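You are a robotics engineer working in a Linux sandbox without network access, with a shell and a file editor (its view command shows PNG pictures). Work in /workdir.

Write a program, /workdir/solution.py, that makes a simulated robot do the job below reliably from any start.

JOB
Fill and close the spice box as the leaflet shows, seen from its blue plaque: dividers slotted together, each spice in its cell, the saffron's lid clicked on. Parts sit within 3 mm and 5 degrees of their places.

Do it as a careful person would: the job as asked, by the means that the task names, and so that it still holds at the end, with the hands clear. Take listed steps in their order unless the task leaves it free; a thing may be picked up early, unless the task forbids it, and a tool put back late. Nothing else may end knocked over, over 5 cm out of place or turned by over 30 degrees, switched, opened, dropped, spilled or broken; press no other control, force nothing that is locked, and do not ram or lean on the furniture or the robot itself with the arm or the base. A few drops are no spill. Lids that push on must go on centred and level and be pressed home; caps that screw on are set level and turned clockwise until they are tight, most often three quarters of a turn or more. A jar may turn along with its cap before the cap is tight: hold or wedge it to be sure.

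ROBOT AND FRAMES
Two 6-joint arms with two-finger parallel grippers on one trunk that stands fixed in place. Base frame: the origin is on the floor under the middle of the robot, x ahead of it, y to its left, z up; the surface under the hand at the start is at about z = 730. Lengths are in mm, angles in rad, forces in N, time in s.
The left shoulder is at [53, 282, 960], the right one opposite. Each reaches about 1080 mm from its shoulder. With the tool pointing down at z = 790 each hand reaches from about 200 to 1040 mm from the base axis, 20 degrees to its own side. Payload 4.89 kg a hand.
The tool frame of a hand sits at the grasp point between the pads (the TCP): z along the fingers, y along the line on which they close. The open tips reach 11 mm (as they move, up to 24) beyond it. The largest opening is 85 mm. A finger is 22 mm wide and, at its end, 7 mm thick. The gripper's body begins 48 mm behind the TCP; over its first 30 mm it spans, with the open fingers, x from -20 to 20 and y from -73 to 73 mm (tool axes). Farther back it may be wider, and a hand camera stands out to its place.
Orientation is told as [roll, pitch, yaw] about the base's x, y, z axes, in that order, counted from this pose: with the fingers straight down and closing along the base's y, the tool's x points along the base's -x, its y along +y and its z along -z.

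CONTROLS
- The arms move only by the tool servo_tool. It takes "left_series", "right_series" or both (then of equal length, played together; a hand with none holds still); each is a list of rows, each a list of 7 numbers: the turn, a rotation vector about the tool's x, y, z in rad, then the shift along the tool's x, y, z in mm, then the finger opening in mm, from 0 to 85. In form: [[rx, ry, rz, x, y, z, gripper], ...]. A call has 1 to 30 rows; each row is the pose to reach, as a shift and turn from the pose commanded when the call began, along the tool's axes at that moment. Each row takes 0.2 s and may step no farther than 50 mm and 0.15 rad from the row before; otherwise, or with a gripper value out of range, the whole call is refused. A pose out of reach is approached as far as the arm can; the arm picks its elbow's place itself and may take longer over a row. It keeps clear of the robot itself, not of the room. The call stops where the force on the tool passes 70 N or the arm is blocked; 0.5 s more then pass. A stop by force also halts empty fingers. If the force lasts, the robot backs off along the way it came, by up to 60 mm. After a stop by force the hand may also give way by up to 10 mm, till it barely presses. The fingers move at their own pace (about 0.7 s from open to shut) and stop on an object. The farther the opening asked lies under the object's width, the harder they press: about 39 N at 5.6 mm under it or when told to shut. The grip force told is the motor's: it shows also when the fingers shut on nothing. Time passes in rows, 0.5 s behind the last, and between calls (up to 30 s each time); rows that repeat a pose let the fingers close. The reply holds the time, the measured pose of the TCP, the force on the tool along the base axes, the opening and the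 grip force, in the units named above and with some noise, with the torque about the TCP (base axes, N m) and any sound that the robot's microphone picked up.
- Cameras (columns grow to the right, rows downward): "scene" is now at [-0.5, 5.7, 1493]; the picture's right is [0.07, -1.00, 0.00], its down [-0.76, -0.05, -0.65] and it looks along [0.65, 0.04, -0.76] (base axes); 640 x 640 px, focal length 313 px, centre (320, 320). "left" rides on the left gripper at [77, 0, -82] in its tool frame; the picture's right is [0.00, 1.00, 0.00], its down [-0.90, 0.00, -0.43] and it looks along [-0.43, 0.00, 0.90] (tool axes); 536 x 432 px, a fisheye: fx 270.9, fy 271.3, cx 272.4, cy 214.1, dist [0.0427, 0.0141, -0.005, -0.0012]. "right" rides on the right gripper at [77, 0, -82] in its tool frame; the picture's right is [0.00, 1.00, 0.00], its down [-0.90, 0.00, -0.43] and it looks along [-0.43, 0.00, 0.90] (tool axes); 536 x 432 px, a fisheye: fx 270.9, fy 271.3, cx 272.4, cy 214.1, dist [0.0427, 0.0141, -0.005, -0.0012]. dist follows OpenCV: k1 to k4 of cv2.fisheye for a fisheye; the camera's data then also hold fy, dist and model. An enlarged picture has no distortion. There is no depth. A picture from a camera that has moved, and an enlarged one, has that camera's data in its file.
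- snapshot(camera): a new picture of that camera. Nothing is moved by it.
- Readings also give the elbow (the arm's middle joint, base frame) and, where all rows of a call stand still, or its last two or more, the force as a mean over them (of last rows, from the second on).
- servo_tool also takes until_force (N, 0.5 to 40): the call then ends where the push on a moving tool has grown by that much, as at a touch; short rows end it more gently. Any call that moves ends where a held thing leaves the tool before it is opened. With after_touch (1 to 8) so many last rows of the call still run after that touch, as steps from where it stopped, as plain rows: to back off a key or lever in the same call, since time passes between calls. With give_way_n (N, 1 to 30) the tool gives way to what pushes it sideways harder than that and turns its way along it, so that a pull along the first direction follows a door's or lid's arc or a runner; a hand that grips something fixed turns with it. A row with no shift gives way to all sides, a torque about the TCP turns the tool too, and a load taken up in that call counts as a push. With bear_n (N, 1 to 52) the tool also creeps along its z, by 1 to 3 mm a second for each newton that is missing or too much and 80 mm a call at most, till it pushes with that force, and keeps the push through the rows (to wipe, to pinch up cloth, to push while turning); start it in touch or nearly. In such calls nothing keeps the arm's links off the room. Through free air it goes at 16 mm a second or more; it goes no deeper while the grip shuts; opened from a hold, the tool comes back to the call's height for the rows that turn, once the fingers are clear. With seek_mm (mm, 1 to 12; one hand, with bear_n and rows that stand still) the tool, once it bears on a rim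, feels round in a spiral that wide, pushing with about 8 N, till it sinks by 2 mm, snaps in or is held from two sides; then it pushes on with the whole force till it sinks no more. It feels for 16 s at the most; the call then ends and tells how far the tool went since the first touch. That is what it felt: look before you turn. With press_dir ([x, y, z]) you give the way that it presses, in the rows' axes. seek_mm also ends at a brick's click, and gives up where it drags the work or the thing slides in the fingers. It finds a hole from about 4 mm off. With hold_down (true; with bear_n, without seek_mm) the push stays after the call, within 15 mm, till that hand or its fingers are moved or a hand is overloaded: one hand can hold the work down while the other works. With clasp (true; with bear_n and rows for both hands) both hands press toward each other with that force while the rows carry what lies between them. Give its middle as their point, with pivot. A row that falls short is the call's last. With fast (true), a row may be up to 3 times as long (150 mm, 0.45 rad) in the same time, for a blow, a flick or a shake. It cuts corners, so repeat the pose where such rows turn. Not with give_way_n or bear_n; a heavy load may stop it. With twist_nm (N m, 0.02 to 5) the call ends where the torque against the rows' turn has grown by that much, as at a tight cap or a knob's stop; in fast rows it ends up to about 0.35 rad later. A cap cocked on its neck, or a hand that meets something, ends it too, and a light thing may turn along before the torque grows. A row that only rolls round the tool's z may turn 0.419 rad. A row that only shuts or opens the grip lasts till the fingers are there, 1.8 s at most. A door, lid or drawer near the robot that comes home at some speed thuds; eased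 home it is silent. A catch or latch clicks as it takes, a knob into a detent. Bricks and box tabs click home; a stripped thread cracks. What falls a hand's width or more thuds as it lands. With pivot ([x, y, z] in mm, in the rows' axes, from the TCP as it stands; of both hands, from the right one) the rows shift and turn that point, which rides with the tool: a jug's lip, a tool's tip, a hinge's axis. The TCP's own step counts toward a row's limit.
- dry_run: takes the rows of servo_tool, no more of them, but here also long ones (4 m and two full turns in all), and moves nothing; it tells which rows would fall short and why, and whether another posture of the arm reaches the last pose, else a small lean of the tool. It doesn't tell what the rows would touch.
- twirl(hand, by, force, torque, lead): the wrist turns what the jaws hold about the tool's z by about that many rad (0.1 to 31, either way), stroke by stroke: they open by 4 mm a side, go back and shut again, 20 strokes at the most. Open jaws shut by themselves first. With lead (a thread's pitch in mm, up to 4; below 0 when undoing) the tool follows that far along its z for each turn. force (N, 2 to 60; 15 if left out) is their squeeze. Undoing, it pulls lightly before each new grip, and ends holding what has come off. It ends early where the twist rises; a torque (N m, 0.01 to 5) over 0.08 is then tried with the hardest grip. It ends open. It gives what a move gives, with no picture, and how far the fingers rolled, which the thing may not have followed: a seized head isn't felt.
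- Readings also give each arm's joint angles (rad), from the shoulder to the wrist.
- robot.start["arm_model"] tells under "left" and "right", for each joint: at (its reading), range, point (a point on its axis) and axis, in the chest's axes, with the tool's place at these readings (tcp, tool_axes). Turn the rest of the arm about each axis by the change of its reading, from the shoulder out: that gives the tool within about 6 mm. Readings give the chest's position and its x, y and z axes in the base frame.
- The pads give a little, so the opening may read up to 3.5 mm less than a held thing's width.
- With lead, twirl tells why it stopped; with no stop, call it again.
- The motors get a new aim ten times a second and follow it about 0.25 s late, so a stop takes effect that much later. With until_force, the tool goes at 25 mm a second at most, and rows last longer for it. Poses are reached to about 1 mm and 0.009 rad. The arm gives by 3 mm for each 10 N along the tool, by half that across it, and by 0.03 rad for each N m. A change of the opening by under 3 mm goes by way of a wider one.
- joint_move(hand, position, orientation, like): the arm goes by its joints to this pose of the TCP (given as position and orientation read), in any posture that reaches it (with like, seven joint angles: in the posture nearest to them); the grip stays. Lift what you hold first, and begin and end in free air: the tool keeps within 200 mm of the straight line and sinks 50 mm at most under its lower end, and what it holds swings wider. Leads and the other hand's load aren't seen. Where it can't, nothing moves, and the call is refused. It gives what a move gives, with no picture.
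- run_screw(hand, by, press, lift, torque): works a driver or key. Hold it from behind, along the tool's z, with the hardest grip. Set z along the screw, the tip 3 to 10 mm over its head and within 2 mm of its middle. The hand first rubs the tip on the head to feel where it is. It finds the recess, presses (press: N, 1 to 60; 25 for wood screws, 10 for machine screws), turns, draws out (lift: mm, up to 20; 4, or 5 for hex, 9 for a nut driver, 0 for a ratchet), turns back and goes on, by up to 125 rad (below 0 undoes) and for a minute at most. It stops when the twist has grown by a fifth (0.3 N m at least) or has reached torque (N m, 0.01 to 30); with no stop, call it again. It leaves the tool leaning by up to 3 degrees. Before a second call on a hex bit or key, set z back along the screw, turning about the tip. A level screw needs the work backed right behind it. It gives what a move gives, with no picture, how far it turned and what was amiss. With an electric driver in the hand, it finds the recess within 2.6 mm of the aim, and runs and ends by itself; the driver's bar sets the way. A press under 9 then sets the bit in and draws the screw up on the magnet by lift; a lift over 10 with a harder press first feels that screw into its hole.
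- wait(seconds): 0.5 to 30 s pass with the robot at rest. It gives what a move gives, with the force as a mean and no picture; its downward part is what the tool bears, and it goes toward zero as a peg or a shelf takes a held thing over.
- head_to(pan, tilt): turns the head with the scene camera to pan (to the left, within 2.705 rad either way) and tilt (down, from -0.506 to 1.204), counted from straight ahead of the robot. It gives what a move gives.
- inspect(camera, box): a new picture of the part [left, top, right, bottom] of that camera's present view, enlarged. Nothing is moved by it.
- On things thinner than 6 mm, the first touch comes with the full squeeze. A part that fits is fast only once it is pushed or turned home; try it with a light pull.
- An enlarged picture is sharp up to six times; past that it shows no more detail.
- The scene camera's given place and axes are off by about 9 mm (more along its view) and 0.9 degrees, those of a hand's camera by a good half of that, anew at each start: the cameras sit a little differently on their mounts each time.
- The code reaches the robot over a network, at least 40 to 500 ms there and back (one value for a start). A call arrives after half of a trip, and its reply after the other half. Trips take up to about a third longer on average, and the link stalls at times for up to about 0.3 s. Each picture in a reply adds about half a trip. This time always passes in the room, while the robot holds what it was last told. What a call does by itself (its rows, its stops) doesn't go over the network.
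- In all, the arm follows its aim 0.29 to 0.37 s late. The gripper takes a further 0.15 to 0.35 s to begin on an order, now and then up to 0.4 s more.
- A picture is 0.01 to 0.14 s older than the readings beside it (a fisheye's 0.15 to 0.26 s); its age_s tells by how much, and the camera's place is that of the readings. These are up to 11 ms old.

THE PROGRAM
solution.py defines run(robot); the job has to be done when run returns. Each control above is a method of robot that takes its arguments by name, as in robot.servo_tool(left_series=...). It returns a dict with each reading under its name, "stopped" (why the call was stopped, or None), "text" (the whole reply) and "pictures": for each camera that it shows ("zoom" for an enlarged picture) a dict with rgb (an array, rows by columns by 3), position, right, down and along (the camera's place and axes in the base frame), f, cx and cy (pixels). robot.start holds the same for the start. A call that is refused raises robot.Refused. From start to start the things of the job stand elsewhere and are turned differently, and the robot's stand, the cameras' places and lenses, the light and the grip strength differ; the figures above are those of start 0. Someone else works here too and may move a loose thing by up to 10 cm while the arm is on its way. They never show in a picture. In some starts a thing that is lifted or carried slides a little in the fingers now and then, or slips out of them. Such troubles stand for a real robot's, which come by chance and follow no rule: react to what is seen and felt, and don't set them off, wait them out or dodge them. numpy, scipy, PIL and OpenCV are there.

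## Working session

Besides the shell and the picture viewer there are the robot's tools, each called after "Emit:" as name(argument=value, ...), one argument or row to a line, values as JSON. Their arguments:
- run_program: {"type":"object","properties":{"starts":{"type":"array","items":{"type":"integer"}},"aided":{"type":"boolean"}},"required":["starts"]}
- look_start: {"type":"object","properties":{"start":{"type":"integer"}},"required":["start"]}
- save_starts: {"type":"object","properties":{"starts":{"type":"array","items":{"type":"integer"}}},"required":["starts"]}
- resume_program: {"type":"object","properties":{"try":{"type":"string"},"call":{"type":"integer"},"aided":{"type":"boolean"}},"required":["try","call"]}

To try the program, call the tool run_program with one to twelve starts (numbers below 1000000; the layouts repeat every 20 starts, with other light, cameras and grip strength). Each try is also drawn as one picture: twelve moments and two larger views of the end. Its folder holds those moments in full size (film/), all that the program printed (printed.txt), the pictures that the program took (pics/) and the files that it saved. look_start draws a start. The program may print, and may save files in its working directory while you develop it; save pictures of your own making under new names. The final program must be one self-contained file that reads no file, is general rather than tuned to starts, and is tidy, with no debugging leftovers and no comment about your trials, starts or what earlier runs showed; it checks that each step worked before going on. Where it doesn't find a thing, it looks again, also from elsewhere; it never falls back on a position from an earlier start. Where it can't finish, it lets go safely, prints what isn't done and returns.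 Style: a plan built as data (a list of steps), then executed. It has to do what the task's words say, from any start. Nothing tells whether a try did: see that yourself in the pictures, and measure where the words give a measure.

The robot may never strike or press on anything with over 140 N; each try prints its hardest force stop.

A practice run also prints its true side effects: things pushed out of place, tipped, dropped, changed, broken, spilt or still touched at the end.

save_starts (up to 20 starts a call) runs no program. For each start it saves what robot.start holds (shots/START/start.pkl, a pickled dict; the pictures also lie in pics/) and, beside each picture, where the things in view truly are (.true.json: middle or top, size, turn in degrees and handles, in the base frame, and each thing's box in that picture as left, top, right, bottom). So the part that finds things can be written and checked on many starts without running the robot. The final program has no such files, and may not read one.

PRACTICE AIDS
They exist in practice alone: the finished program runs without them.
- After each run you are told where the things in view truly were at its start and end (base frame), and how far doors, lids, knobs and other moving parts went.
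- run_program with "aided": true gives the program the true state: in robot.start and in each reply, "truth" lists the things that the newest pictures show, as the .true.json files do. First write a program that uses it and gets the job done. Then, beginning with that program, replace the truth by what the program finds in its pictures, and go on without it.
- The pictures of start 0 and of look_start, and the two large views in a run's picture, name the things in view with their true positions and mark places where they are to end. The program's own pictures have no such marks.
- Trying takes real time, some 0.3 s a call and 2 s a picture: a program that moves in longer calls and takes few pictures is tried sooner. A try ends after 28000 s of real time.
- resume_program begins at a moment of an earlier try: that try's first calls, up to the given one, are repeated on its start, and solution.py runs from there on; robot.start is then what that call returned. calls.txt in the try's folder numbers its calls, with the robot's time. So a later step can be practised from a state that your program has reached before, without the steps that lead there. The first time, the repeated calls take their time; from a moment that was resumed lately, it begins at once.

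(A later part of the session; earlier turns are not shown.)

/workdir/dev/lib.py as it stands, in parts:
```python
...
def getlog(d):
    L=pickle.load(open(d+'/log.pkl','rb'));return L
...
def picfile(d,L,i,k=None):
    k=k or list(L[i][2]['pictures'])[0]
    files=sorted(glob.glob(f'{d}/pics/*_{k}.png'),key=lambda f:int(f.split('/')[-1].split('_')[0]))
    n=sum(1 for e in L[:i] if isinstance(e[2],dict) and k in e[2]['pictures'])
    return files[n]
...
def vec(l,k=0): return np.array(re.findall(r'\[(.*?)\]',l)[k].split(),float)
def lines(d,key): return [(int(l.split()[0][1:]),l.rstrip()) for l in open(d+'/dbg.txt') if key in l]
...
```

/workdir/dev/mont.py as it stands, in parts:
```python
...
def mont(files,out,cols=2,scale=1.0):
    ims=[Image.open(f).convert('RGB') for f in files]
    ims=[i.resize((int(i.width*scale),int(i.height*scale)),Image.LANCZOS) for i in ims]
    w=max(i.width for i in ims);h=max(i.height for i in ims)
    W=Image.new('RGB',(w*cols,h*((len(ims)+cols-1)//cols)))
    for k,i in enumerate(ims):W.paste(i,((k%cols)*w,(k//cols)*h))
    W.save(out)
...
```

Emit:
run_program(
  starts=[0,21,22,23,24,25,26,27,28,29,30,31],
  aided=true,
)

```text
start 0: the program ran to its end; ended at 244 s after 114 calls; force stops 0; side effects: none; picture: runs/017_start0/film.png
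truly, at the start (base frame, mm): spice box middle [619.0, 70.0, 748.0], turned -90.0 degrees; dark divider middle [423.0, 343.0, 750.0], turned -129.0 degrees; dark divider middle [447.0, 324.0, 750.0], turned -129.0 degrees; pale divider middle [470.0, 305.0, 750.0], turned -129.0 degrees; pale divider middle [494.0, 287.0, 750.0], turned -129.0 degrees; turmeric cup middle [597.0, -240.0, 753.0], turned 123.0 degrees; chilli cup middle [593.0, -316.0, 753.0], turned 83.0 degrees; cumin cup middle [446.0, -164.0, 753.0], turned 38.0 degrees; cardamom cup middle [544.0, -104.0, 753.0], turned -25.0 degrees; saffron cup middle [498.0, -242.0, 753.0], turned -6.0 degrees; salt cup middle [725.0, -104.0, 753.0], turned 179.0 degrees; nigella cup middle [445.0, 116.0, 753.0], turned 5.0 degrees; rose petal cup middle [766.0, 175.0, 753.0], turned -20.0 degrees; sumac cup middle [672.0, -174.0, 753.0], turned -5.0 degrees; spice box lid middle [810.0, 358.0, 761.0], turned -87.0 degrees; saffron cup lid middle [718.0, -289.0, 736.0], turned 111.0 degrees
truly, at the end (base frame, mm): spice box middle [620.0, 71.0, 748.0], turned -90.0 degrees; dark divider middle [650.0, 72.0, 752.0], turned 90.0 degrees; dark divider middle [580.0, 94.0, 757.0], turned 111.0 degrees; pale divider middle [493.0, 291.0, 748.0], turned -128.0 degrees; pale divider middle [501.0, 281.0, 750.0], turned -128.0 degrees; turmeric cup middle [597.0, -240.0, 753.0], turned 123.0 degrees; chilli cup middle [593.0, -316.0, 753.0], turned 83.0 degrees; cumin cup middle [446.0, -164.0, 753.0], turned 38.0 degrees; cardamom cup middle [544.0, -104.0, 753.0], turned -25.0 degrees; saffron cup middle [498.0, -242.0, 753.0], turned -6.0 degrees; salt cup middle [725.0, -104.0, 753.0], turned 179.0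 degrees; nigella cup middle [445.0, 116.0, 753.0], turned 5.0 degrees; rose petal cup middle [766.0, 175.0, 753.0], turned -20.0 degrees; sumac cup middle [672.0, -174.0, 753.0], turned -5.0 degrees; spice box lid middle [810.0, 358.0, 761.0], turned -87.0 degrees; saffron cup lid middle [718.0, -289.0, 736.0], turned 111.0 degrees
The box is filled and closed.

start 21: the program ran to its end; ended at 252 s after 129 calls; force stops 0; side effects: none; picture: runs/017_start21/film.png
truly, at the start (base frame, mm): spice box middle [658.0, 77.0, 748.0], turned -86.0 degrees; dark divider middle [601.0, 347.0, 750.0], turned -110.0 degrees; dark divider middle [629.0, 337.0, 750.0], turned -110.0 degrees; pale divider middle [657.0, 327.0, 750.0], turned -110.0 degrees; pale divider middle [686.0, 316.0, 750.0], turned -110.0 degrees; turmeric cup middle [490.0, -159.0, 753.0], turned 152.0 degrees; chilli cup middle [813.0, -126.0, 753.0], turned 100.0 degrees; cumin cup middle [728.0, -263.0, 753.0], turned -58.0 degrees; cardamom cup middle [630.0, -217.0, 753.0], turned 111.0 degrees; saffron cup middle [626.0, -93.0, 753.0], turned 96.0 degrees; salt cup middle [478.0, -68.0, 753.0], turned 153.0 degrees; nigella cup middle [497.0, 122.0, 753.0], turned -89.0 degrees; rose petal cup middle [421.0, -246.0, 753.0], turned -179.0 degrees; sumac cup middle [716.0, -134.0, 753.0], turned -180.0 degrees; spice box lid middle [864.0, 354.0, 761.0], turned -10.0 degrees; saffron cup lid middle [825.0, 69.0, 736.0], turned -67.0 degrees
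truly, at the end (base frame, mm): spice box middle [658.0, 77.0, 748.0], turned -86.0 degrees; dark divider middle [689.0, 79.0, 752.0], turned 94.0 degrees; dark divider middle [630.0, 75.0, 752.0], turned 94.0 degrees; pale divider middle [658.0, 141.0, 782.0], turned -159.0 degrees; pale divider middle [674.0, 291.0, 747.0], turned -83.0 degrees; turmeric cup middle [490.0, -159.0, 753.0], turned 152.0 degrees; chilli cup middle [813.0, -126.0, 753.0], turned 100.0 degrees; cumin cup middle [728.0, -263.0, 753.0], turned -58.0 degrees; cardamom cup middle [630.0, -217.0, 753.0], turned 111.0 degrees; saffron cup middle [626.0, -93.0, 753.0], turned 96.0 degrees; salt cup middle [478.0, -68.0, 753.0], turned 153.0 degrees; nigella cup middle [497.0, 122.0, 753.0], turned -89.0 degrees; rose petal cup middle [421.0, -246.0, 753.0], turned -179.0 degrees; sumac cup middle [716.0, -134.0, 753.0], turned -180.0 degrees; spice box lid middle [864.0, 354.0, 761.0], turned -10.0 degrees; saffron cup lid middle [825.0, 69.0, 736.0], turned -67.0 degrees
The box is filled and closed.

start 22: the program ran to its end; ended at 261 s after 135 calls; force stops 0; side effects: none; picture: runs/017_start22/film.png
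truly, at the start (base frame, mm): spice box middle [509.0, 26.0, 748.0], turned -119.0 degrees; dark divider middle [571.0, 335.0, 750.0], turned -106.0 degrees; dark divider middle [600.0, 327.0, 750.0], turned -106.0 degrees; pale divider middle [629.0, 318.0, 750.0], turned -106.0 degrees; pale divider middle [658.0, 310.0, 750.0], turned -106.0 degrees; turmeric cup middle [817.0, -175.0, 753.0], turned 34.0 degrees; chilli cup middle [777.0, -44.0, 753.0], turned 138.0 degrees; cumin cup middle [706.0, 68.0, 753.0], turned -34.0 degrees; cardamom cup middle [726.0, -129.0, 753.0], turned -1.0 degrees; saffron cup middle [786.0, 42.0, 753.0], turned 78.0 degrees; salt cup middle [629.0, -226.0, 753.0], turned -24.0 degrees; nigella cup middle [728.0, -199.0, 753.0], turned -13.0 degrees; rose petal cup middle [713.0, 169.0, 753.0], turned -144.0 degrees; sumac cup middle [441.0, -300.0, 753.0], turned -105.0 degrees; spice box lid middle [887.0, 358.0, 761.0], turned -81.0 degrees; saffron cup lid middle [835.0, 132.0, 736.0], turned -89.0 degrees
truly, at the end (base frame, mm): spice box middle [509.0, 26.0, 748.0], turned -119.0 degrees; dark divider middle [549.0, 320.0, 740.0], turned -106.0 degrees; dark divider middle [499.0, 75.0, 759.0], turned -107.0 degrees; pale divider middle [590.0, 251.0, 747.0], turned -115.0 degrees; pale divider middle [520.0, -5.0, 756.0], turned -172.0 degrees; turmeric cup middle [817.0, -175.0, 753.0], turned 34.0 degrees; chilli cup middle [777.0, -44.0, 753.0], turned 138.0 degrees; cumin cup middle [706.0, 68.0, 753.0], turned -34.0 degrees; cardamom cup middle [726.0, -129.0, 753.0], turned -1.0 degrees; saffron cup middle [786.0, 42.0, 753.0], turned 78.0 degrees; salt cup middle [629.0, -226.0, 753.0], turned -24.0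 degrees; nigella cup middle [728.0, -199.0, 753.0], turned -13.0 degrees; rose petal cup middle [713.0, 169.0, 753.0], turned -144.0 degrees; sumac cup middle [441.0, -300.0, 753.0], turned -105.0 degrees; spice box lid middle [887.0, 358.0, 761.0], turned -81.0 degrees; saffron cup lid middle [835.0, 132.0, 736.0], turned -89.0 degrees
The box is filled and closed.

start 23: the program ran to its end; ended at 230 s after 120 calls; force stops 0; side effects: none; picture: runs/017_start23/film.png
truly, at the start (base frame, mm): spice box middle [574.0, -26.0, 748.0], turned -92.0 degrees; dark divider middle [442.0, 245.0, 750.0], turned -111.0 degrees; dark divider middle [470.0, 234.0, 750.0], turned -111.0 degrees; pale divider middle [498.0, 223.0, 750.0], turned -111.0 degrees; pale divider middle [526.0, 212.0, 750.0], turned -111.0 degrees; turmeric cup middle [407.0, -352.0, 753.0], turned 80.0 degrees; chilli cup middle [409.0, -140.0, 753.0], turned -13.0 degrees; cumin cup middle [689.0, -278.0, 753.0], turned 0.0 degrees; cardamom cup middle [405.0, -43.0, 753.0], turned 132.0 degrees; saffron cup middle [507.0, -397.0, 753.0], turned -72.0 degrees; salt cup middle [590.0, -216.0, 753.0], turned 71.0 degrees; nigella cup middle [511.0, -309.0, 753.0], turned -97.0 degrees; rose petal cup middle [706.0, -170.0, 753.0], turned -177.0 degrees; sumac cup middle [322.0, -149.0, 753.0], turned 160.0 degrees; spice box lid middle [728.0, 217.0, 761.0], turned -169.0 degrees; saffron cup lid middle [725.0, 30.0, 736.0], turned 80.0 degrees
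truly, at the end (base frame, mm): spice box middle [543.0, -72.0, 748.0], turned -91.0 degrees; dark divider middle [456.0, 222.0, 748.0], turned -112.0 degrees; dark divider middle [474.0, 233.0, 750.0], turned -112.0 degrees; pale divider middle [518.0, 79.0, 732.0], turned -155.0 degrees; pale divider middle [562.0, -14.0, 769.0], turned -179.0 degrees; turmeric cup middle [407.0, -352.0, 753.0], turned 80.0 degrees; chilli cup middle [409.0, -140.0, 753.0], turned -13.0 degrees; cumin cup middle [689.0, -278.0, 753.0], turned 0.0 degrees; cardamom cup middle [405.0, -43.0, 753.0], turned 132.0 degrees; saffron cup middle [507.0, -397.0, 753.0], turned -72.0 degrees; salt cup middle [590.0, -216.0, 753.0], turned 71.0 degrees; nigella cup middle [511.0, -309.0, 753.0], turned -97.0 degrees; rose petal cup middle [706.0, -170.0, 753.0], turned -177.0 degrees; sumac cup middle [322.0, -149.0, 753.0], turned 160.0 degrees; spice box lid middle [728.0, 217.0, 761.0], turned -169.0 degrees; saffron cup lid middle [725.0, 30.0, 736.0], turned 80.0 degrees
The box is filled and closed.

start 24: the program ran to its end; ended at 276 s after 132 calls; force stops 0; side effects: none; picture: runs/017_start24/film.png
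truly, at the start (base frame, mm): spice box middle [574.0, 117.0, 748.0], turned -91.0 degrees; dark divider middle [444.0, 338.0, 750.0], turned -59.0 degrees; dark divider middle [470.0, 354.0, 750.0], turned -59.0 degrees; pale divider middle [496.0, 369.0, 750.0], turned -59.0 degrees; pale divider middle [521.0, 384.0, 750.0], turned -59.0 degrees; turmeric cup middle [612.0, -132.0, 753.0], turned -12.0 degrees; chilli cup middle [524.0, -45.0, 753.0], turned -28.0 degrees; cumin cup middle [337.0, -174.0, 753.0], turned -179.0 degrees; cardamom cup middle [270.0, 44.0, 753.0], turned -76.0 degrees; saffron cup middle [724.0, -224.0, 753.0], turned 84.0 degrees; salt cup middle [640.0, -46.0, 753.0], turned -94.0 degrees; nigella cup middle [513.0, -152.0, 753.0], turned -109.0 degrees; rose petal cup middle [422.0, 76.0, 753.0], turned 60.0 degrees; sumac cup middle [529.0, -256.0, 753.0], turned -43.0 degrees; spice box lid middle [821.0, 360.0, 761.0], turned 98.0 degrees; saffron cup lid middle [728.0, 48.0, 736.0], turned 95.0 degrees
truly, at the end (base frame, mm): spice box middle [574.0, 117.0, 748.0], turned -91.0 degrees; dark divider middle [477.0, 281.0, 760.0], turned -21.0 degrees; dark divider middle [570.0, 121.0, 767.0], turned 81.0 degrees; pale divider middle [503.0, 346.0, 758.0], turned -53.0 degrees; pale divider middle [542.0, 142.0, 781.0], turned -22.0 degrees; turmeric cup middle [612.0, -132.0, 753.0], turned -12.0 degrees; chilli cup middle [524.0, -45.0, 753.0], turned -28.0 degrees; cumin cup middle [337.0, -174.0, 753.0], turned -179.0 degrees; cardamom cup middle [270.0, 44.0, 753.0], turned -76.0 degrees; saffron cup middle [724.0, -224.0, 753.0], turned 84.0 degrees; salt cup middle [640.0, -46.0, 753.0], turned -94.0 degrees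; nigella cup middle [513.0, -152.0, 753.0], turned -109.0 degrees; rose petal cup middle [422.0, 76.0, 753.0], turned 60.0 degrees; sumac cup middle [529.0, -256.0, 753.0], turned -43.0 degrees; spice box lid middle [821.0, 360.0, 761.0], turned 98.0 degrees; saffron cup lid middle [728.0, 48.0, 736.0], turned 95.0 degrees
The box is filled and closed.

start 25: the program ran to its end; ended at 201 s after 109 calls; force stops 0; side effects: none; picture: runs/017_start25/film.png
truly, at the start (base frame, mm): spice box middle [590.0, 115.0, 748.0], turned -94.0 degrees; dark divider middle [591.0, 365.0, 750.0], turned -75.0 degrees; dark divider middle [620.0, 373.0, 750.0], turned -75.0 degrees; pale divider middle [649.0, 380.0, 750.0], turned -75.0 degrees; pale divider middle [678.0, 388.0, 750.0], turned -75.0 degrees; turmeric cup middle [495.0, -160.0, 753.0], turned 11.0 degrees; chilli cup middle [764.0, -149.0, 753.0], turned -95.0 degrees; cumin cup middle [780.0, 54.0, 753.0], turned 134.0 degrees; cardamom cup middle [571.0, -146.0, 753.0], turned -180.0 degrees; saffron cup middle [974.0, -238.0, 753.0], turned 82.0 degrees; salt cup middle [516.0, -70.0, 753.0], turned 88.0 degrees; nigella cup middle [659.0, -251.0, 753.0], turned -129.0 degrees; rose petal cup middle [760.0, -60.0, 753.0], turned -82.0 degrees; sumac cup middle [836.0, -211.0, 753.0], turned 169.0 degrees; spice box lid middle [946.0, 397.0, 761.0], turned 160.0 degrees; saffron cup lid middle [754.0, 145.0, 736.0], turned -87.0 degrees
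truly, at the end (base frame, mm): spice box middle [590.0, 115.0, 748.0], turned -94.0 degrees; dark divider middle [593.0, 263.0, 745.0], turned -9.0 degrees; dark divider middle [612.0, 340.0, 748.0], turned -49.0 degrees; pale divider middle [650.0, 381.0, 750.0], turned -75.0 degrees; pale divider middle [618.0, 113.0, 770.0], turned -4.0 degrees; turmeric cup middle [495.0, -160.0, 753.0], turned 11.0 degrees; chilli cup middle [764.0, -149.0, 753.0], turned -95.0 degrees; cumin cup middle [780.0, 54.0, 753.0], turned 134.0 degrees; cardamom cup middle [571.0, -146.0, 753.0], turned -180.0 degrees; saffron cup middle [974.0, -238.0, 753.0], turned 82.0 degrees; salt cup middle [516.0, -70.0, 753.0], turned 88.0 degrees; nigella cup middle [659.0, -251.0, 753.0], turned -129.0 degrees; rose petal cup middle [760.0, -60.0, 753.0], turned -82.0 degrees; sumac cup middle [836.0, -211.0, 753.0], turned 169.0 degrees; spice box lid middle [946.0, 397.0, 761.0], turned 160.0 degrees; saffron cup lid middle [754.0, 145.0, 736.0], turned -87.0 degrees
The box is filled and closed.

start 26: the program ran to its end; ended at 237 s after 136 calls; force stops 0; side effects: none; picture: runs/017_start26/film.png
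truly, at the start (base frame, mm): spice box middle [431.0, 189.0, 748.0], turned 3.0 degrees; dark divider middle [457.0, 423.0, 750.0], turned -73.0 degrees; dark divider middle [485.0, 432.0, 750.0], turned -73.0 degrees; pale divider middle [514.0, 441.0, 750.0], turned -73.0 degrees; pale divider middle [543.0, 449.0, 750.0], turned -73.0 degrees; turmeric cup middle [545.0, 15.0, 753.0], turned 145.0 degrees; chilli cup middle [446.0, 13.0, 753.0], turned 93.0 degrees; cumin cup middle [735.0, -137.0, 753.0], turned 9.0 degrees; cardamom cup middle [711.0, 250.0, 753.0], turned -5.0 degrees; saffron cup middle [784.0, -227.0, 753.0], turned 41.0 degrees; salt cup middle [635.0, 47.0, 753.0], turned 55.0 degrees; nigella cup middle [637.0, 154.0, 753.0], turned -71.0 degrees; rose petal cup middle [724.0, 124.0, 753.0], turned -9.0 degrees; sumac cup middle [491.0, -172.0, 753.0], turned -42.0 degrees; spice box lid middle [822.0, 437.0, 761.0], turned -130.0 degrees; saffron cup lid middle [740.0, 35.0, 736.0], turned 149.0 degrees
truly, at the end (base frame, mm): spice box middle [431.0, 189.0, 748.0], turned 3.0 degrees; dark divider middle [431.0, 206.0, 755.0], turned -16.0 degrees; dark divider middle [496.0, 421.0, 747.0], turned -66.0 degrees; pale divider middle [424.0, 248.0, 765.0], turned -112.0 degrees; pale divider middle [478.0, 343.0, 755.0], turned -59.0 degrees; turmeric cup middle [545.0, 15.0, 753.0], turned 145.0 degrees; chilli cup middle [446.0, 13.0, 753.0], turned 93.0 degrees; cumin cup middle [735.0, -137.0, 753.0], turned 9.0 degrees; cardamom cup middle [711.0, 250.0, 753.0], turned -5.0 degrees; saffron cup middle [784.0, -227.0, 753.0], turned 41.0 degrees; salt cup middle [635.0, 47.0, 753.0], turned 55.0 degrees; nigella cup middle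 [637.0, 154.0, 753.0], turned -71.0 degrees; rose petal cup middle [724.0, 124.0, 753.0], turned -9.0 degrees; sumac cup middle [491.0, -172.0, 753.0], turned -42.0 degrees; spice box lid middle [822.0, 437.0, 761.0], turned -130.0 degrees; saffron cup lid middle [740.0, 35.0, 736.0], turned 149.0 degrees
The box is filled and closed.

start 27: the program ran to its end; ended at 283 s after 139 calls; force stops 0; side effects: none; picture: runs/017_start27/film.png
truly, at the start (base frame, mm): spice box middle [666.0, 38.0, 748.0], turned -89.0 degrees; dark divider middle [507.0, 251.0, 750.0], turned -83.0 degrees; dark divider middle [537.0, 254.0, 750.0], turned -83.0 degrees; pale divider middle [567.0, 258.0, 750.0], turned -83.0 degrees; pale divider middle [596.0, 261.0, 750.0], turned -83.0 degrees; turmeric cup middle [601.0, -249.0, 753.0], turned 38.0 degrees; chilli cup middle [579.0, -133.0, 753.0], turned 43.0 degrees; cumin cup middle [781.0, -368.0, 753.0], turned -85.0 degrees; cardamom cup middle [453.0, -336.0, 753.0], turned 71.0 degrees; saffron cup middle [801.0, -187.0, 753.0], turned 96.0 degrees; salt cup middle [488.0, 57.0, 753.0], turned -115.0 degrees; nigella cup middle [686.0, -342.0, 753.0], turned 25.0 degrees; rose petal cup middle [684.0, -118.0, 753.0], turned 134.0 degrees; sumac cup middle [705.0, -227.0, 753.0], turned 65.0 degrees; spice box lid middle [882.0, 284.0, 761.0], turned 159.0 degrees; saffron cup lid middle [826.0, 57.0, 736.0], turned 62.0 degrees
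truly, at the end (base frame, mm): spice box middle [666.0, 39.0, 748.0], turned -88.0 degrees; dark divider middle [697.0, 40.0, 752.0], turned -88.0 degrees; dark divider middle [669.0, 42.0, 755.0], turned -93.0 degrees; pale divider middle [653.0, 170.0, 732.0], turned 10.0 degrees; pale divider middle [630.0, 254.0, 735.0], turned -82.0 degrees; turmeric cup middle [601.0, -249.0, 753.0], turned 38.0 degrees; chilli cup middle [579.0, -133.0, 753.0], turned 43.0 degrees; cumin cup middle [781.0, -368.0, 753.0], turned -85.0 degrees; cardamom cup middle [453.0, -336.0, 753.0], turned 71.0 degrees; saffron cup middle [801.0, -187.0, 753.0], turned 96.0 degrees; salt cup middle [488.0, 57.0, 753.0], turned -115.0 degrees; nigella cup middle [686.0, -342.0, 753.0], turned 25.0 degrees; rose petal cup middle [684.0, -118.0, 753.0], turned 134.0 degrees; sumac cup middle [705.0, -227.0, 753.0], turned 65.0 degrees; spice box lid middle [882.0, 284.0, 761.0], turned 159.0 degrees; saffron cup lid middle [826.0, 57.0, 736.0], turned 62.0 degrees
The box is filled and closed.

start 28: the program ran to its end; ended at 259 s after 121 calls; force stops 0; side effects: none; picture: runs/017_start28/film.png
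truly, at the start (base frame, mm): spice box middle [719.0, 120.0, 748.0], turned -90.0 degrees; dark divider middle [494.0, 386.0, 750.0], turned -127.0 degrees; dark divider middle [518.0, 368.0, 750.0], turned -127.0 degrees; pale divider middle [542.0, 350.0, 750.0], turned -127.0 degrees; pale divider middle [566.0, 332.0, 750.0], turned -127.0 degrees; turmeric cup middle [768.0, -185.0, 753.0], turned 133.0 degrees; chilli cup middle [529.0, 88.0, 753.0], turned -80.0 degrees; cumin cup middle [429.0, -169.0, 753.0], turned -31.0 degrees; cardamom cup middle [861.0, 135.0, 753.0], turned 174.0 degrees; saffron cup middle [876.0, -243.0, 753.0], turned -116.0 degrees; salt cup middle [674.0, -179.0, 753.0], turned -121.0 degrees; nigella cup middle [456.0, -58.0, 753.0], turned 0.0 degrees; rose petal cup middle [601.0, -58.0, 753.0], turned 119.0 degrees; sumac cup middle [844.0, -79.0, 753.0], turned 131.0 degrees; spice box lid middle [870.0, 363.0, 761.0], turned -80.0 degrees; saffron cup lid middle [871.0, 30.0, 736.0], turned 93.0 degrees
truly, at the end (base frame, mm): spice box middle [721.0, 120.0, 748.0], turned -90.0 degrees; dark divider middle [751.0, 120.0, 752.0], turned 90.0 degrees; dark divider middle [624.0, 236.0, 745.0], turned -107.0 degrees; pale divider middle [538.0, 340.0, 747.0], turned -132.0 degrees; pale divider middle [566.0, 332.0, 750.0], turned -127.0 degrees; turmeric cup middle [768.0, -185.0, 753.0], turned 133.0 degrees; chilli cup middle [529.0, 88.0, 753.0], turned -80.0 degrees; cumin cup middle [429.0, -169.0, 753.0], turned -31.0 degrees; cardamom cup middle [861.0, 135.0, 753.0], turned 174.0 degrees; saffron cup middle [876.0, -243.0, 753.0], turned -116.0 degrees; salt cup middle [674.0, -179.0, 753.0], turned -121.0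 degrees; nigella cup middle [456.0, -58.0, 753.0], turned 0.0 degrees; rose petal cup middle [601.0, -58.0, 753.0], turned 119.0 degrees; sumac cup middle [844.0, -79.0, 753.0], turned 131.0 degrees; spice box lid middle [870.0, 363.0, 761.0], turned -80.0 degrees; saffron cup lid middle [871.0, 30.0, 736.0], turned 93.0 degrees
The box is filled and closed.

start 29: the program ran to its end; ended at 213 s after 114 calls; force stops 0; side effects: none; picture: runs/017_start29/film.png
truly, at the start (base frame, mm): spice box middle [589.0, 59.0, 748.0], turned 6.0 degrees; dark divider middle [466.0, 305.0, 750.0], turned -88.0 degrees; dark divider middle [496.0, 306.0, 750.0], turned -88.0 degrees; pale divider middle [526.0, 307.0, 750.0], turned -88.0 degrees; pale divider middle [556.0, 309.0, 750.0], turned -88.0 degrees; turmeric cup middle [774.0, -225.0, 753.0], turned 120.0 degrees; chilli cup middle [579.0, -313.0, 753.0], turned -105.0 degrees; cumin cup middle [421.0, -114.0, 753.0], turned 164.0 degrees; cardamom cup middle [433.0, -26.0, 753.0], turned -102.0 degrees; saffron cup middle [755.0, -44.0, 753.0], turned 22.0 degrees; salt cup middle [557.0, -153.0, 753.0], turned -111.0 degrees; nigella cup middle [679.0, -258.0, 753.0], turned 89.0 degrees; rose petal cup middle [668.0, -113.0, 753.0], turned -138.0 degrees; sumac cup middle [338.0, -108.0, 753.0], turned 39.0 degrees; spice box lid middle [822.0, 336.0, 761.0], turned 89.0 degrees; saffron cup lid middle [758.0, 177.0, 736.0], turned 89.0 degrees
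truly, at the end (base frame, mm): spice box middle [588.0, 59.0, 748.0], turned 6.0 degrees; dark divider middle [585.0, 89.0, 752.0], turned 6.0 degrees; dark divider middle [511.0, 289.0, 747.0], turned -87.0 degrees; pale divider middle [529.0, 308.0, 750.0], turned -87.0 degrees; pale divider middle [578.0, 62.0, 763.0], turned -87.0 degrees; turmeric cup middle [774.0, -225.0, 753.0], turned 120.0 degrees; chilli cup middle [579.0, -313.0, 753.0], turned -105.0 degrees; cumin cup middle [421.0, -114.0, 753.0], turned 164.0 degrees; cardamom cup middle [433.0, -26.0, 753.0], turned -102.0 degrees; saffron cup middle [755.0, -44.0, 753.0], turned 22.0 degrees; salt cup middle [557.0, -153.0, 753.0], turned -111.0 degrees; nigella cup middle [679.0, -258.0, 753.0], turned 89.0 degrees; rose petal cup middle [668.0, -113.0, 753.0], turned -138.0 degrees; sumac cup middle [338.0, -108.0, 753.0], turned 39.0 degrees; spice box lid middle [822.0, 336.0, 761.0], turned 89.0 degrees; saffron cup lid middle [758.0, 177.0, 736.0], turned 89.0 degrees
The box is filled and closed.

start 30: the program ran to its end; ended at 314 s after 128 calls; force stops 0; side effects: none; picture: runs/017_start30/film.png
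truly, at the start (base frame, mm): spice box middle [518.0, 79.0, 748.0], turned -52.0 degrees; dark divider middle [568.0, 350.0, 750.0], turned -102.0 degrees; dark divider middle [597.0, 344.0, 750.0], turned -102.0 degrees; pale divider middle [627.0, 338.0, 750.0], turned -102.0 degrees; pale divider middle [656.0, 331.0, 750.0], turned -102.0 degrees; turmeric cup middle [529.0, -157.0, 753.0], turned -163.0 degrees; chilli cup middle [417.0, -200.0, 753.0], turned -25.0 degrees; cumin cup middle [744.0, -204.0, 753.0], turned -153.0 degrees; cardamom cup middle [615.0, -231.0, 753.0], turned -8.0 degrees; saffron cup middle [867.0, -322.0, 753.0], turned 163.0 degrees; salt cup middle [659.0, -144.0, 753.0], turned 151.0 degrees; nigella cup middle [512.0, -241.0, 753.0], turned 13.0 degrees; rose petal cup middle [759.0, -100.0, 753.0], turned 96.0 degrees; sumac cup middle [777.0, -302.0, 753.0], turned -24.0 degrees; spice box lid middle [850.0, 335.0, 761.0], turned -98.0 degrees; saffron cup lid middle [717.0, 24.0, 736.0], turned -54.0 degrees
truly, at the end (base frame, mm): spice box middle [518.0, 79.0, 748.0], turned -53.0 degrees; dark divider middle [541.0, 97.0, 752.0], turned 127.0 degrees; dark divider middle [494.0, 61.0, 752.0], turned 127.0 degrees; pale divider middle [524.0, 93.0, 782.0], turned -140.0 degrees; pale divider middle [667.0, 250.0, 732.0], turned -102.0 degrees; turmeric cup middle [529.0, -157.0, 753.0], turned -163.0 degrees; chilli cup middle [417.0, -200.0, 753.0], turned -25.0 degrees; cumin cup middle [744.0, -204.0, 753.0], turned -153.0 degrees; cardamom cup middle [615.0, -231.0, 753.0], turned -8.0 degrees; saffron cup middle [867.0, -322.0, 753.0], turned 163.0 degrees; salt cup middle [659.0, -144.0, 753.0], turned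 151.0 degrees; nigella cup middle [512.0, -241.0, 753.0], turned 13.0 degrees; rose petal cup middle [759.0, -100.0, 753.0], turned 96.0 degrees; sumac cup middle [777.0, -302.0, 753.0], turned -24.0 degrees; spice box lid middle [850.0, 335.0, 761.0], turned -98.0 degrees; saffron cup lid middle [717.0, 24.0, 736.0], turned -54.0 degrees
The box is filled and closed.

start 31: the program ran to its end; ended at 195 s after 117 calls; force stops 0; side effects: none; picture: runs/017_start31/film.png
truly, at the start (base frame, mm): spice box middle [608.0, 84.0, 748.0], turned -102.0 degrees; dark divider middle [513.0, 338.0, 750.0], turned -109.0 degrees; dark divider middle [542.0, 329.0, 750.0], turned -109.0 degrees; pale divider middle [570.0, 319.0, 750.0], turned -109.0 degrees; pale divider middle [598.0, 310.0, 750.0], turned -109.0 degrees; turmeric cup middle [566.0, -253.0, 753.0], turned 49.0 degrees; chilli cup middle [476.0, -259.0, 753.0], turned 60.0 degrees; cumin cup middle [650.0, -168.0, 753.0], turned -14.0 degrees; cardamom cup middle [362.0, -211.0, 753.0], turned 45.0 degrees; saffron cup middle [681.0, -90.0, 753.0], turned 177.0 degrees; salt cup middle [501.0, -163.0, 753.0], turned 165.0 degrees; nigella cup middle [405.0, -112.0, 753.0], turned -8.0 degrees; rose petal cup middle [347.0, 83.0, 753.0], turned 121.0 degrees; sumac cup middle [427.0, 56.0, 753.0], turned 89.0 degrees; spice box lid middle [776.0, 350.0, 761.0], turned -98.0 degrees; saffron cup lid middle [576.0, -129.0, 736.0], turned -88.0 degrees
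truly, at the end (base frame, mm): spice box middle [608.0, 84.0, 748.0], turned -102.0 degrees; dark divider middle [594.0, 115.0, 757.0], turned -114.0 degrees; dark divider middle [555.0, 310.0, 748.0], turned -109.0 degrees; pale divider middle [571.0, 319.0, 750.0], turned -109.0 degrees; pale divider middle [605.0, 215.0, 770.0], turned -144.0 degrees; turmeric cup middle [566.0, -253.0, 753.0], turned 49.0 degrees; chilli cup middle [476.0, -259.0, 753.0], turned 60.0 degrees; cumin cup middle [650.0, -168.0, 753.0], turned -14.0 degrees; cardamom cup middle [362.0, -211.0, 753.0], turned 45.0 degrees; saffron cup middle [681.0, -90.0, 753.0], turned 177.0 degrees; salt cup middle [501.0, -163.0, 753.0], turned 165.0 degrees; nigella cup middle [405.0, -112.0, 753.0], turned -8.0 degrees; rose petal cup middle [347.0, 83.0, 753.0], turned 121.0 degrees; sumac cup middle [427.0, 56.0, 753.0], turned 89.0 degrees; spice box lid middle [776.0, 350.0, 761.0], turned -98.0 degrees; saffron cup lid middle [576.0, -129.0, 736.0], turned -88.0 degrees
The box is filled and closed.
```

```bash
cd /workdir && cat > dev/drops.py <<'E'
import sys;sys.path.insert(0,'/workdir/dev')
from lib import *
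def cases(pat='runs/017_*'):
    out=[]
    for d in sorted(glob.glob(pat)):
        L=getlog(d)
        cl={int(l.split()[2]):(i,vec(l)) for i,l in lines(d,'CLOSE')}
        for i,l in lines(d,'DROP'):
            slot=int(l.split()[2])
            if slot not in cl: continue
            far=[k for k in range(i+1,len(L)) if L[k][0]=='inspect'][:4]
            j,c=cl[slot]
            near=[k for k in range(j+1,len(L)) if L[k][0]=='inspect'][:4]
            T=[t for t in L[near[1]][2]['truth'] if 'divider' in t['name']]
            t=min(T,key=lambda t:np.linalg.norm(np.array(t['centre'])-c))
            b=[x for k in far+near for x in L[k][2]['truth'] if x['name']=='spice box']
            out.append(dict(d=d,L=L,slot=slot,far=far,near=near,t=t,others=[x for x in T if x is not t],guess=vec(l,0),box=vec(l,1),rack=vec(l,2),share=float(l.split()[3]),tbox=b[-1] if b else None))
    return out
if __name__=='__main__':
    from mont import mont
    C=cases()
    for n,c in enumerate(C):
        print(n,c['d'][-7:],c['slot'],c['share'],c['t']['centre'],c['t']['yaw'],c['t']['tilt'],c['t']['foot_top_z'],'off',np.round(np.hypot(*(c['guess'][:2]-c['t']['centre'][:2]))))
    mont([picfile(c['d'],c['L'],c['near'][2]) for c in C],'/workdir/tmp/m.png',7,0.4)
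    print(cv2.imread(picfile(c['d'],c['L'],c['near'][2])).shape)
E
python3 dev/drops.py; cat dev/mont.py
```

```text
0 _start0 1 0.9 [580.0, 94.0, 757.0] 111.0 94 [737.0, 776.0] off 22.0
1 _start0 2 0.11 [488.0, 296.0, 748.0] -129.0 35 [734.0, 762.0] off 16.0
2 start21 2 0.85 [658.0, 141.0, 782.0] -159.0 0 [767.0, 797.0] off 29.0
3 start21 3 0.14 [674.0, 291.0, 747.0] -83.0 90 [745.0, 750.0] off 10.0
4 start22 0 0.04 [557.0, 317.0, 747.0] -107.0 90 [745.0, 750.0] off 13.0
5 start22 1 0.82 [522.0, 90.0, 775.0] -113.0 16 [737.0, 814.0] off 10.0
6 start22 2 0.38 [588.0, 252.0, 747.0] -115.0 89 [730.0, 764.0] off 43.0
7 start22 3 1.0 [520.0, -5.0, 756.0] -172.0 89 [737.0, 776.0] off 32.0
8 start23 0 0.11 [455.0, 222.0, 757.0] -109.0 5 [735.0, 780.0] off 6.0
9 start23 2 0.66 [518.0, 79.0, 732.0] -155.0 90 [730.0, 735.0] off 37.0
10 start23 3 1.01 [562.0, -14.0, 769.0] -179.0 11 [737.0, 800.0] off 20.0
11 start24 0 0.3 [477.0, 281.0, 760.0] -21.0 0 [745.0, 775.0] off 10.0
12 start24 1 0.98 [570.0, 121.0, 767.0] 81.0 10 [737.0, 798.0] off 2.0
13 start24 2 0.1 [503.0, 346.0, 758.0] -53.0 5 [735.0, 781.0] off 2.0
14 start24 3 0.9 [542.0, 142.0, 781.0] -22.0 94 [762.0, 801.0] off 26.0
15 start25 0 0.46 [593.0, 263.0, 745.0] -9.0 0 [730.0, 760.0] off 13.0
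16 start25 1 0.19 [612.0, 340.0, 748.0] -49.0 68 [730.0, 766.0] off 18.0
17 start25 3 1.0 [618.0, 113.0, 770.0] -4.0 12 [737.0, 803.0] off 27.0
18 start26 0 0.98 [433.0, 216.0, 767.0] -8.0 10 [737.0, 797.0] off 20.0
19 start26 1 0.17 [481.0, 415.0, 757.0] -68.0 5 [735.0, 779.0] off 24.0
20 start26 2 0.77 [424.0, 248.0, 765.0] -112.0 86 [749.0, 781.0] off 25.0
21 start26 3 0.5 [478.0, 343.0, 755.0] -59.0 93 [732.0, 779.0] off 25.0
22 start27 1 1.0 [653.0, 49.0, 768.0] -87.0 11 [737.0, 799.0] off 18.0
23 start27 2 0.69 [653.0, 170.0, 732.0] 10.0 90 [730.0, 735.0] off 66.0
24 start27 3 0.11 [630.0, 254.0, 735.0] -82.0 90 [730.0, 741.0] off 27.0
25 start28 1 0.58 [624.0, 236.0, 745.0] -107.0 0 [730.0, 760.0] off 17.0
26 start28 2 0.07 [539.0, 339.0, 747.0] -132.0 90 [745.0, 750.0] off 15.0
27 start29 1 0.14 [512.0, 290.0, 757.0] -82.0 41 [743.0, 770.0] off 18.0
28 start29 3 1.0 [578.0, 62.0, 763.0] -87.0 89 [737.0, 789.0] off 11.0
29 start30 2 1.0 [524.0, 93.0, 782.0] -140.0 0 [767.0, 797.0] off 15.0
30 start30 3 0.37 [667.0, 250.0, 732.0] -102.0 90 [730.0, 735.0] off 65.0
31 start31 0 0.9 [578.0, 130.0, 771.0] -106.0 13 [737.0, 806.0] off 30.0
32 start31 1 0.04 [552.0, 311.0, 755.0] -105.0 8 [732.0, 777.0] off 12.0
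33 start31 3 0.51 [605.0, 215.0, 770.0] -144.0 90 [767.0, 773.0] off 19.0
(536, 536, 3)
import sys
from PIL import Image
def mont(files,out,cols=2,scale=1.0):
    ims=[Image.open(f).convert('RGB') for f in files]
    ims=[i.resize((int(i.width*scale),int(i.height*scale)),Image.LANCZOS) for i in ims]
    w=max(i.width for i in ims);h=max(i.height for i in ims)
    W=Image.new('RGB',(w*cols,h*((len(ims)+cols-1)//cols)))
    for k,i in enumerate(ims):W.paste(i,((k%cols)*w,(k//cols)*h))
    W.save(out)
if __name__=='__main__':
    mont(sys.argv[4:],sys.argv[1],int(sys.argv[2]),float(sys.argv[3]))
```

View /workdir/tmp/m.png

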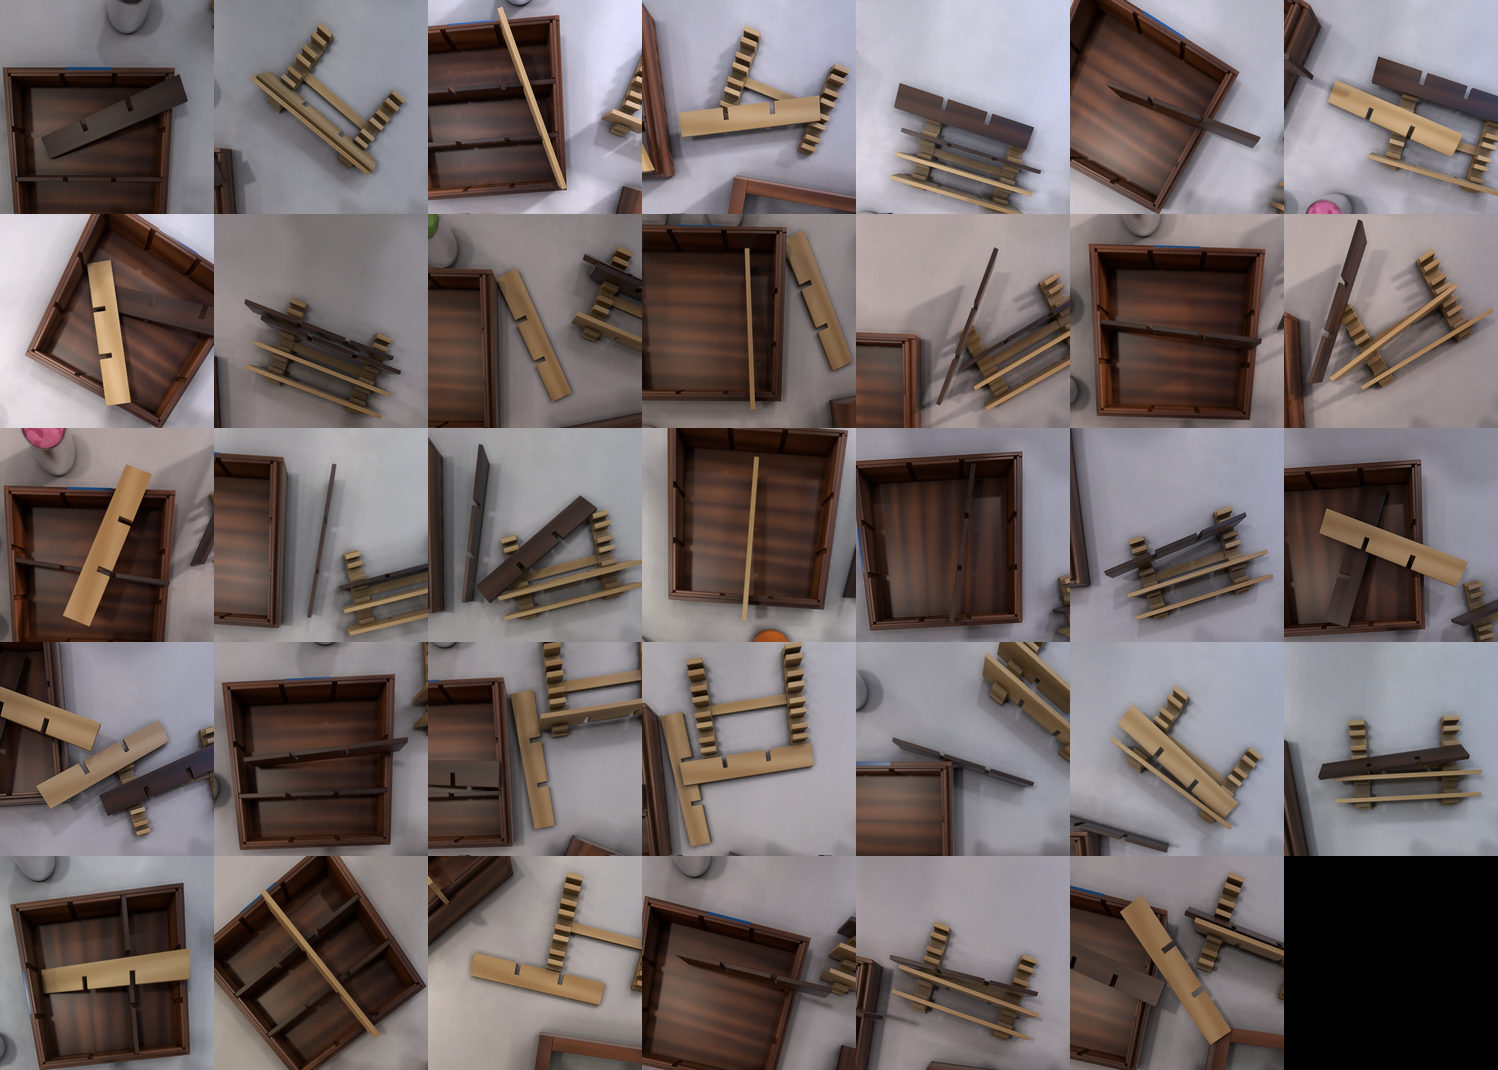

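```bash
cd /workdir && python3 - <<'E'
import sys;sys.path.insert(0,'dev')
from drops import *
from mont import mont
C=cases()
mont([picfile(C[n]['d'],C[n]['L'],C[n]['near'][k]) for n,k in ((3,1),(3,3),(24,0),(24,2),(1,0),(1,3))],'/workdir/tmp/m.png',3,0.9)
L=C[3]['L'];print({k:v for k,v in L[C[3]['near'][0]][2]['pictures']['zoom'].items()})
E
```

```text
{'position': array([554.3, 291.9, 978.9]), 'right': array([ 0.,  1., -0.]), 'down': array([ 0.83, -0.  ,  0.56]), 'along': array([ 0.56, -0.01, -0.83]), 'f': 425.8, 'cx': 257.4, 'cy': 360.1, 'age_s': 0.17}
```

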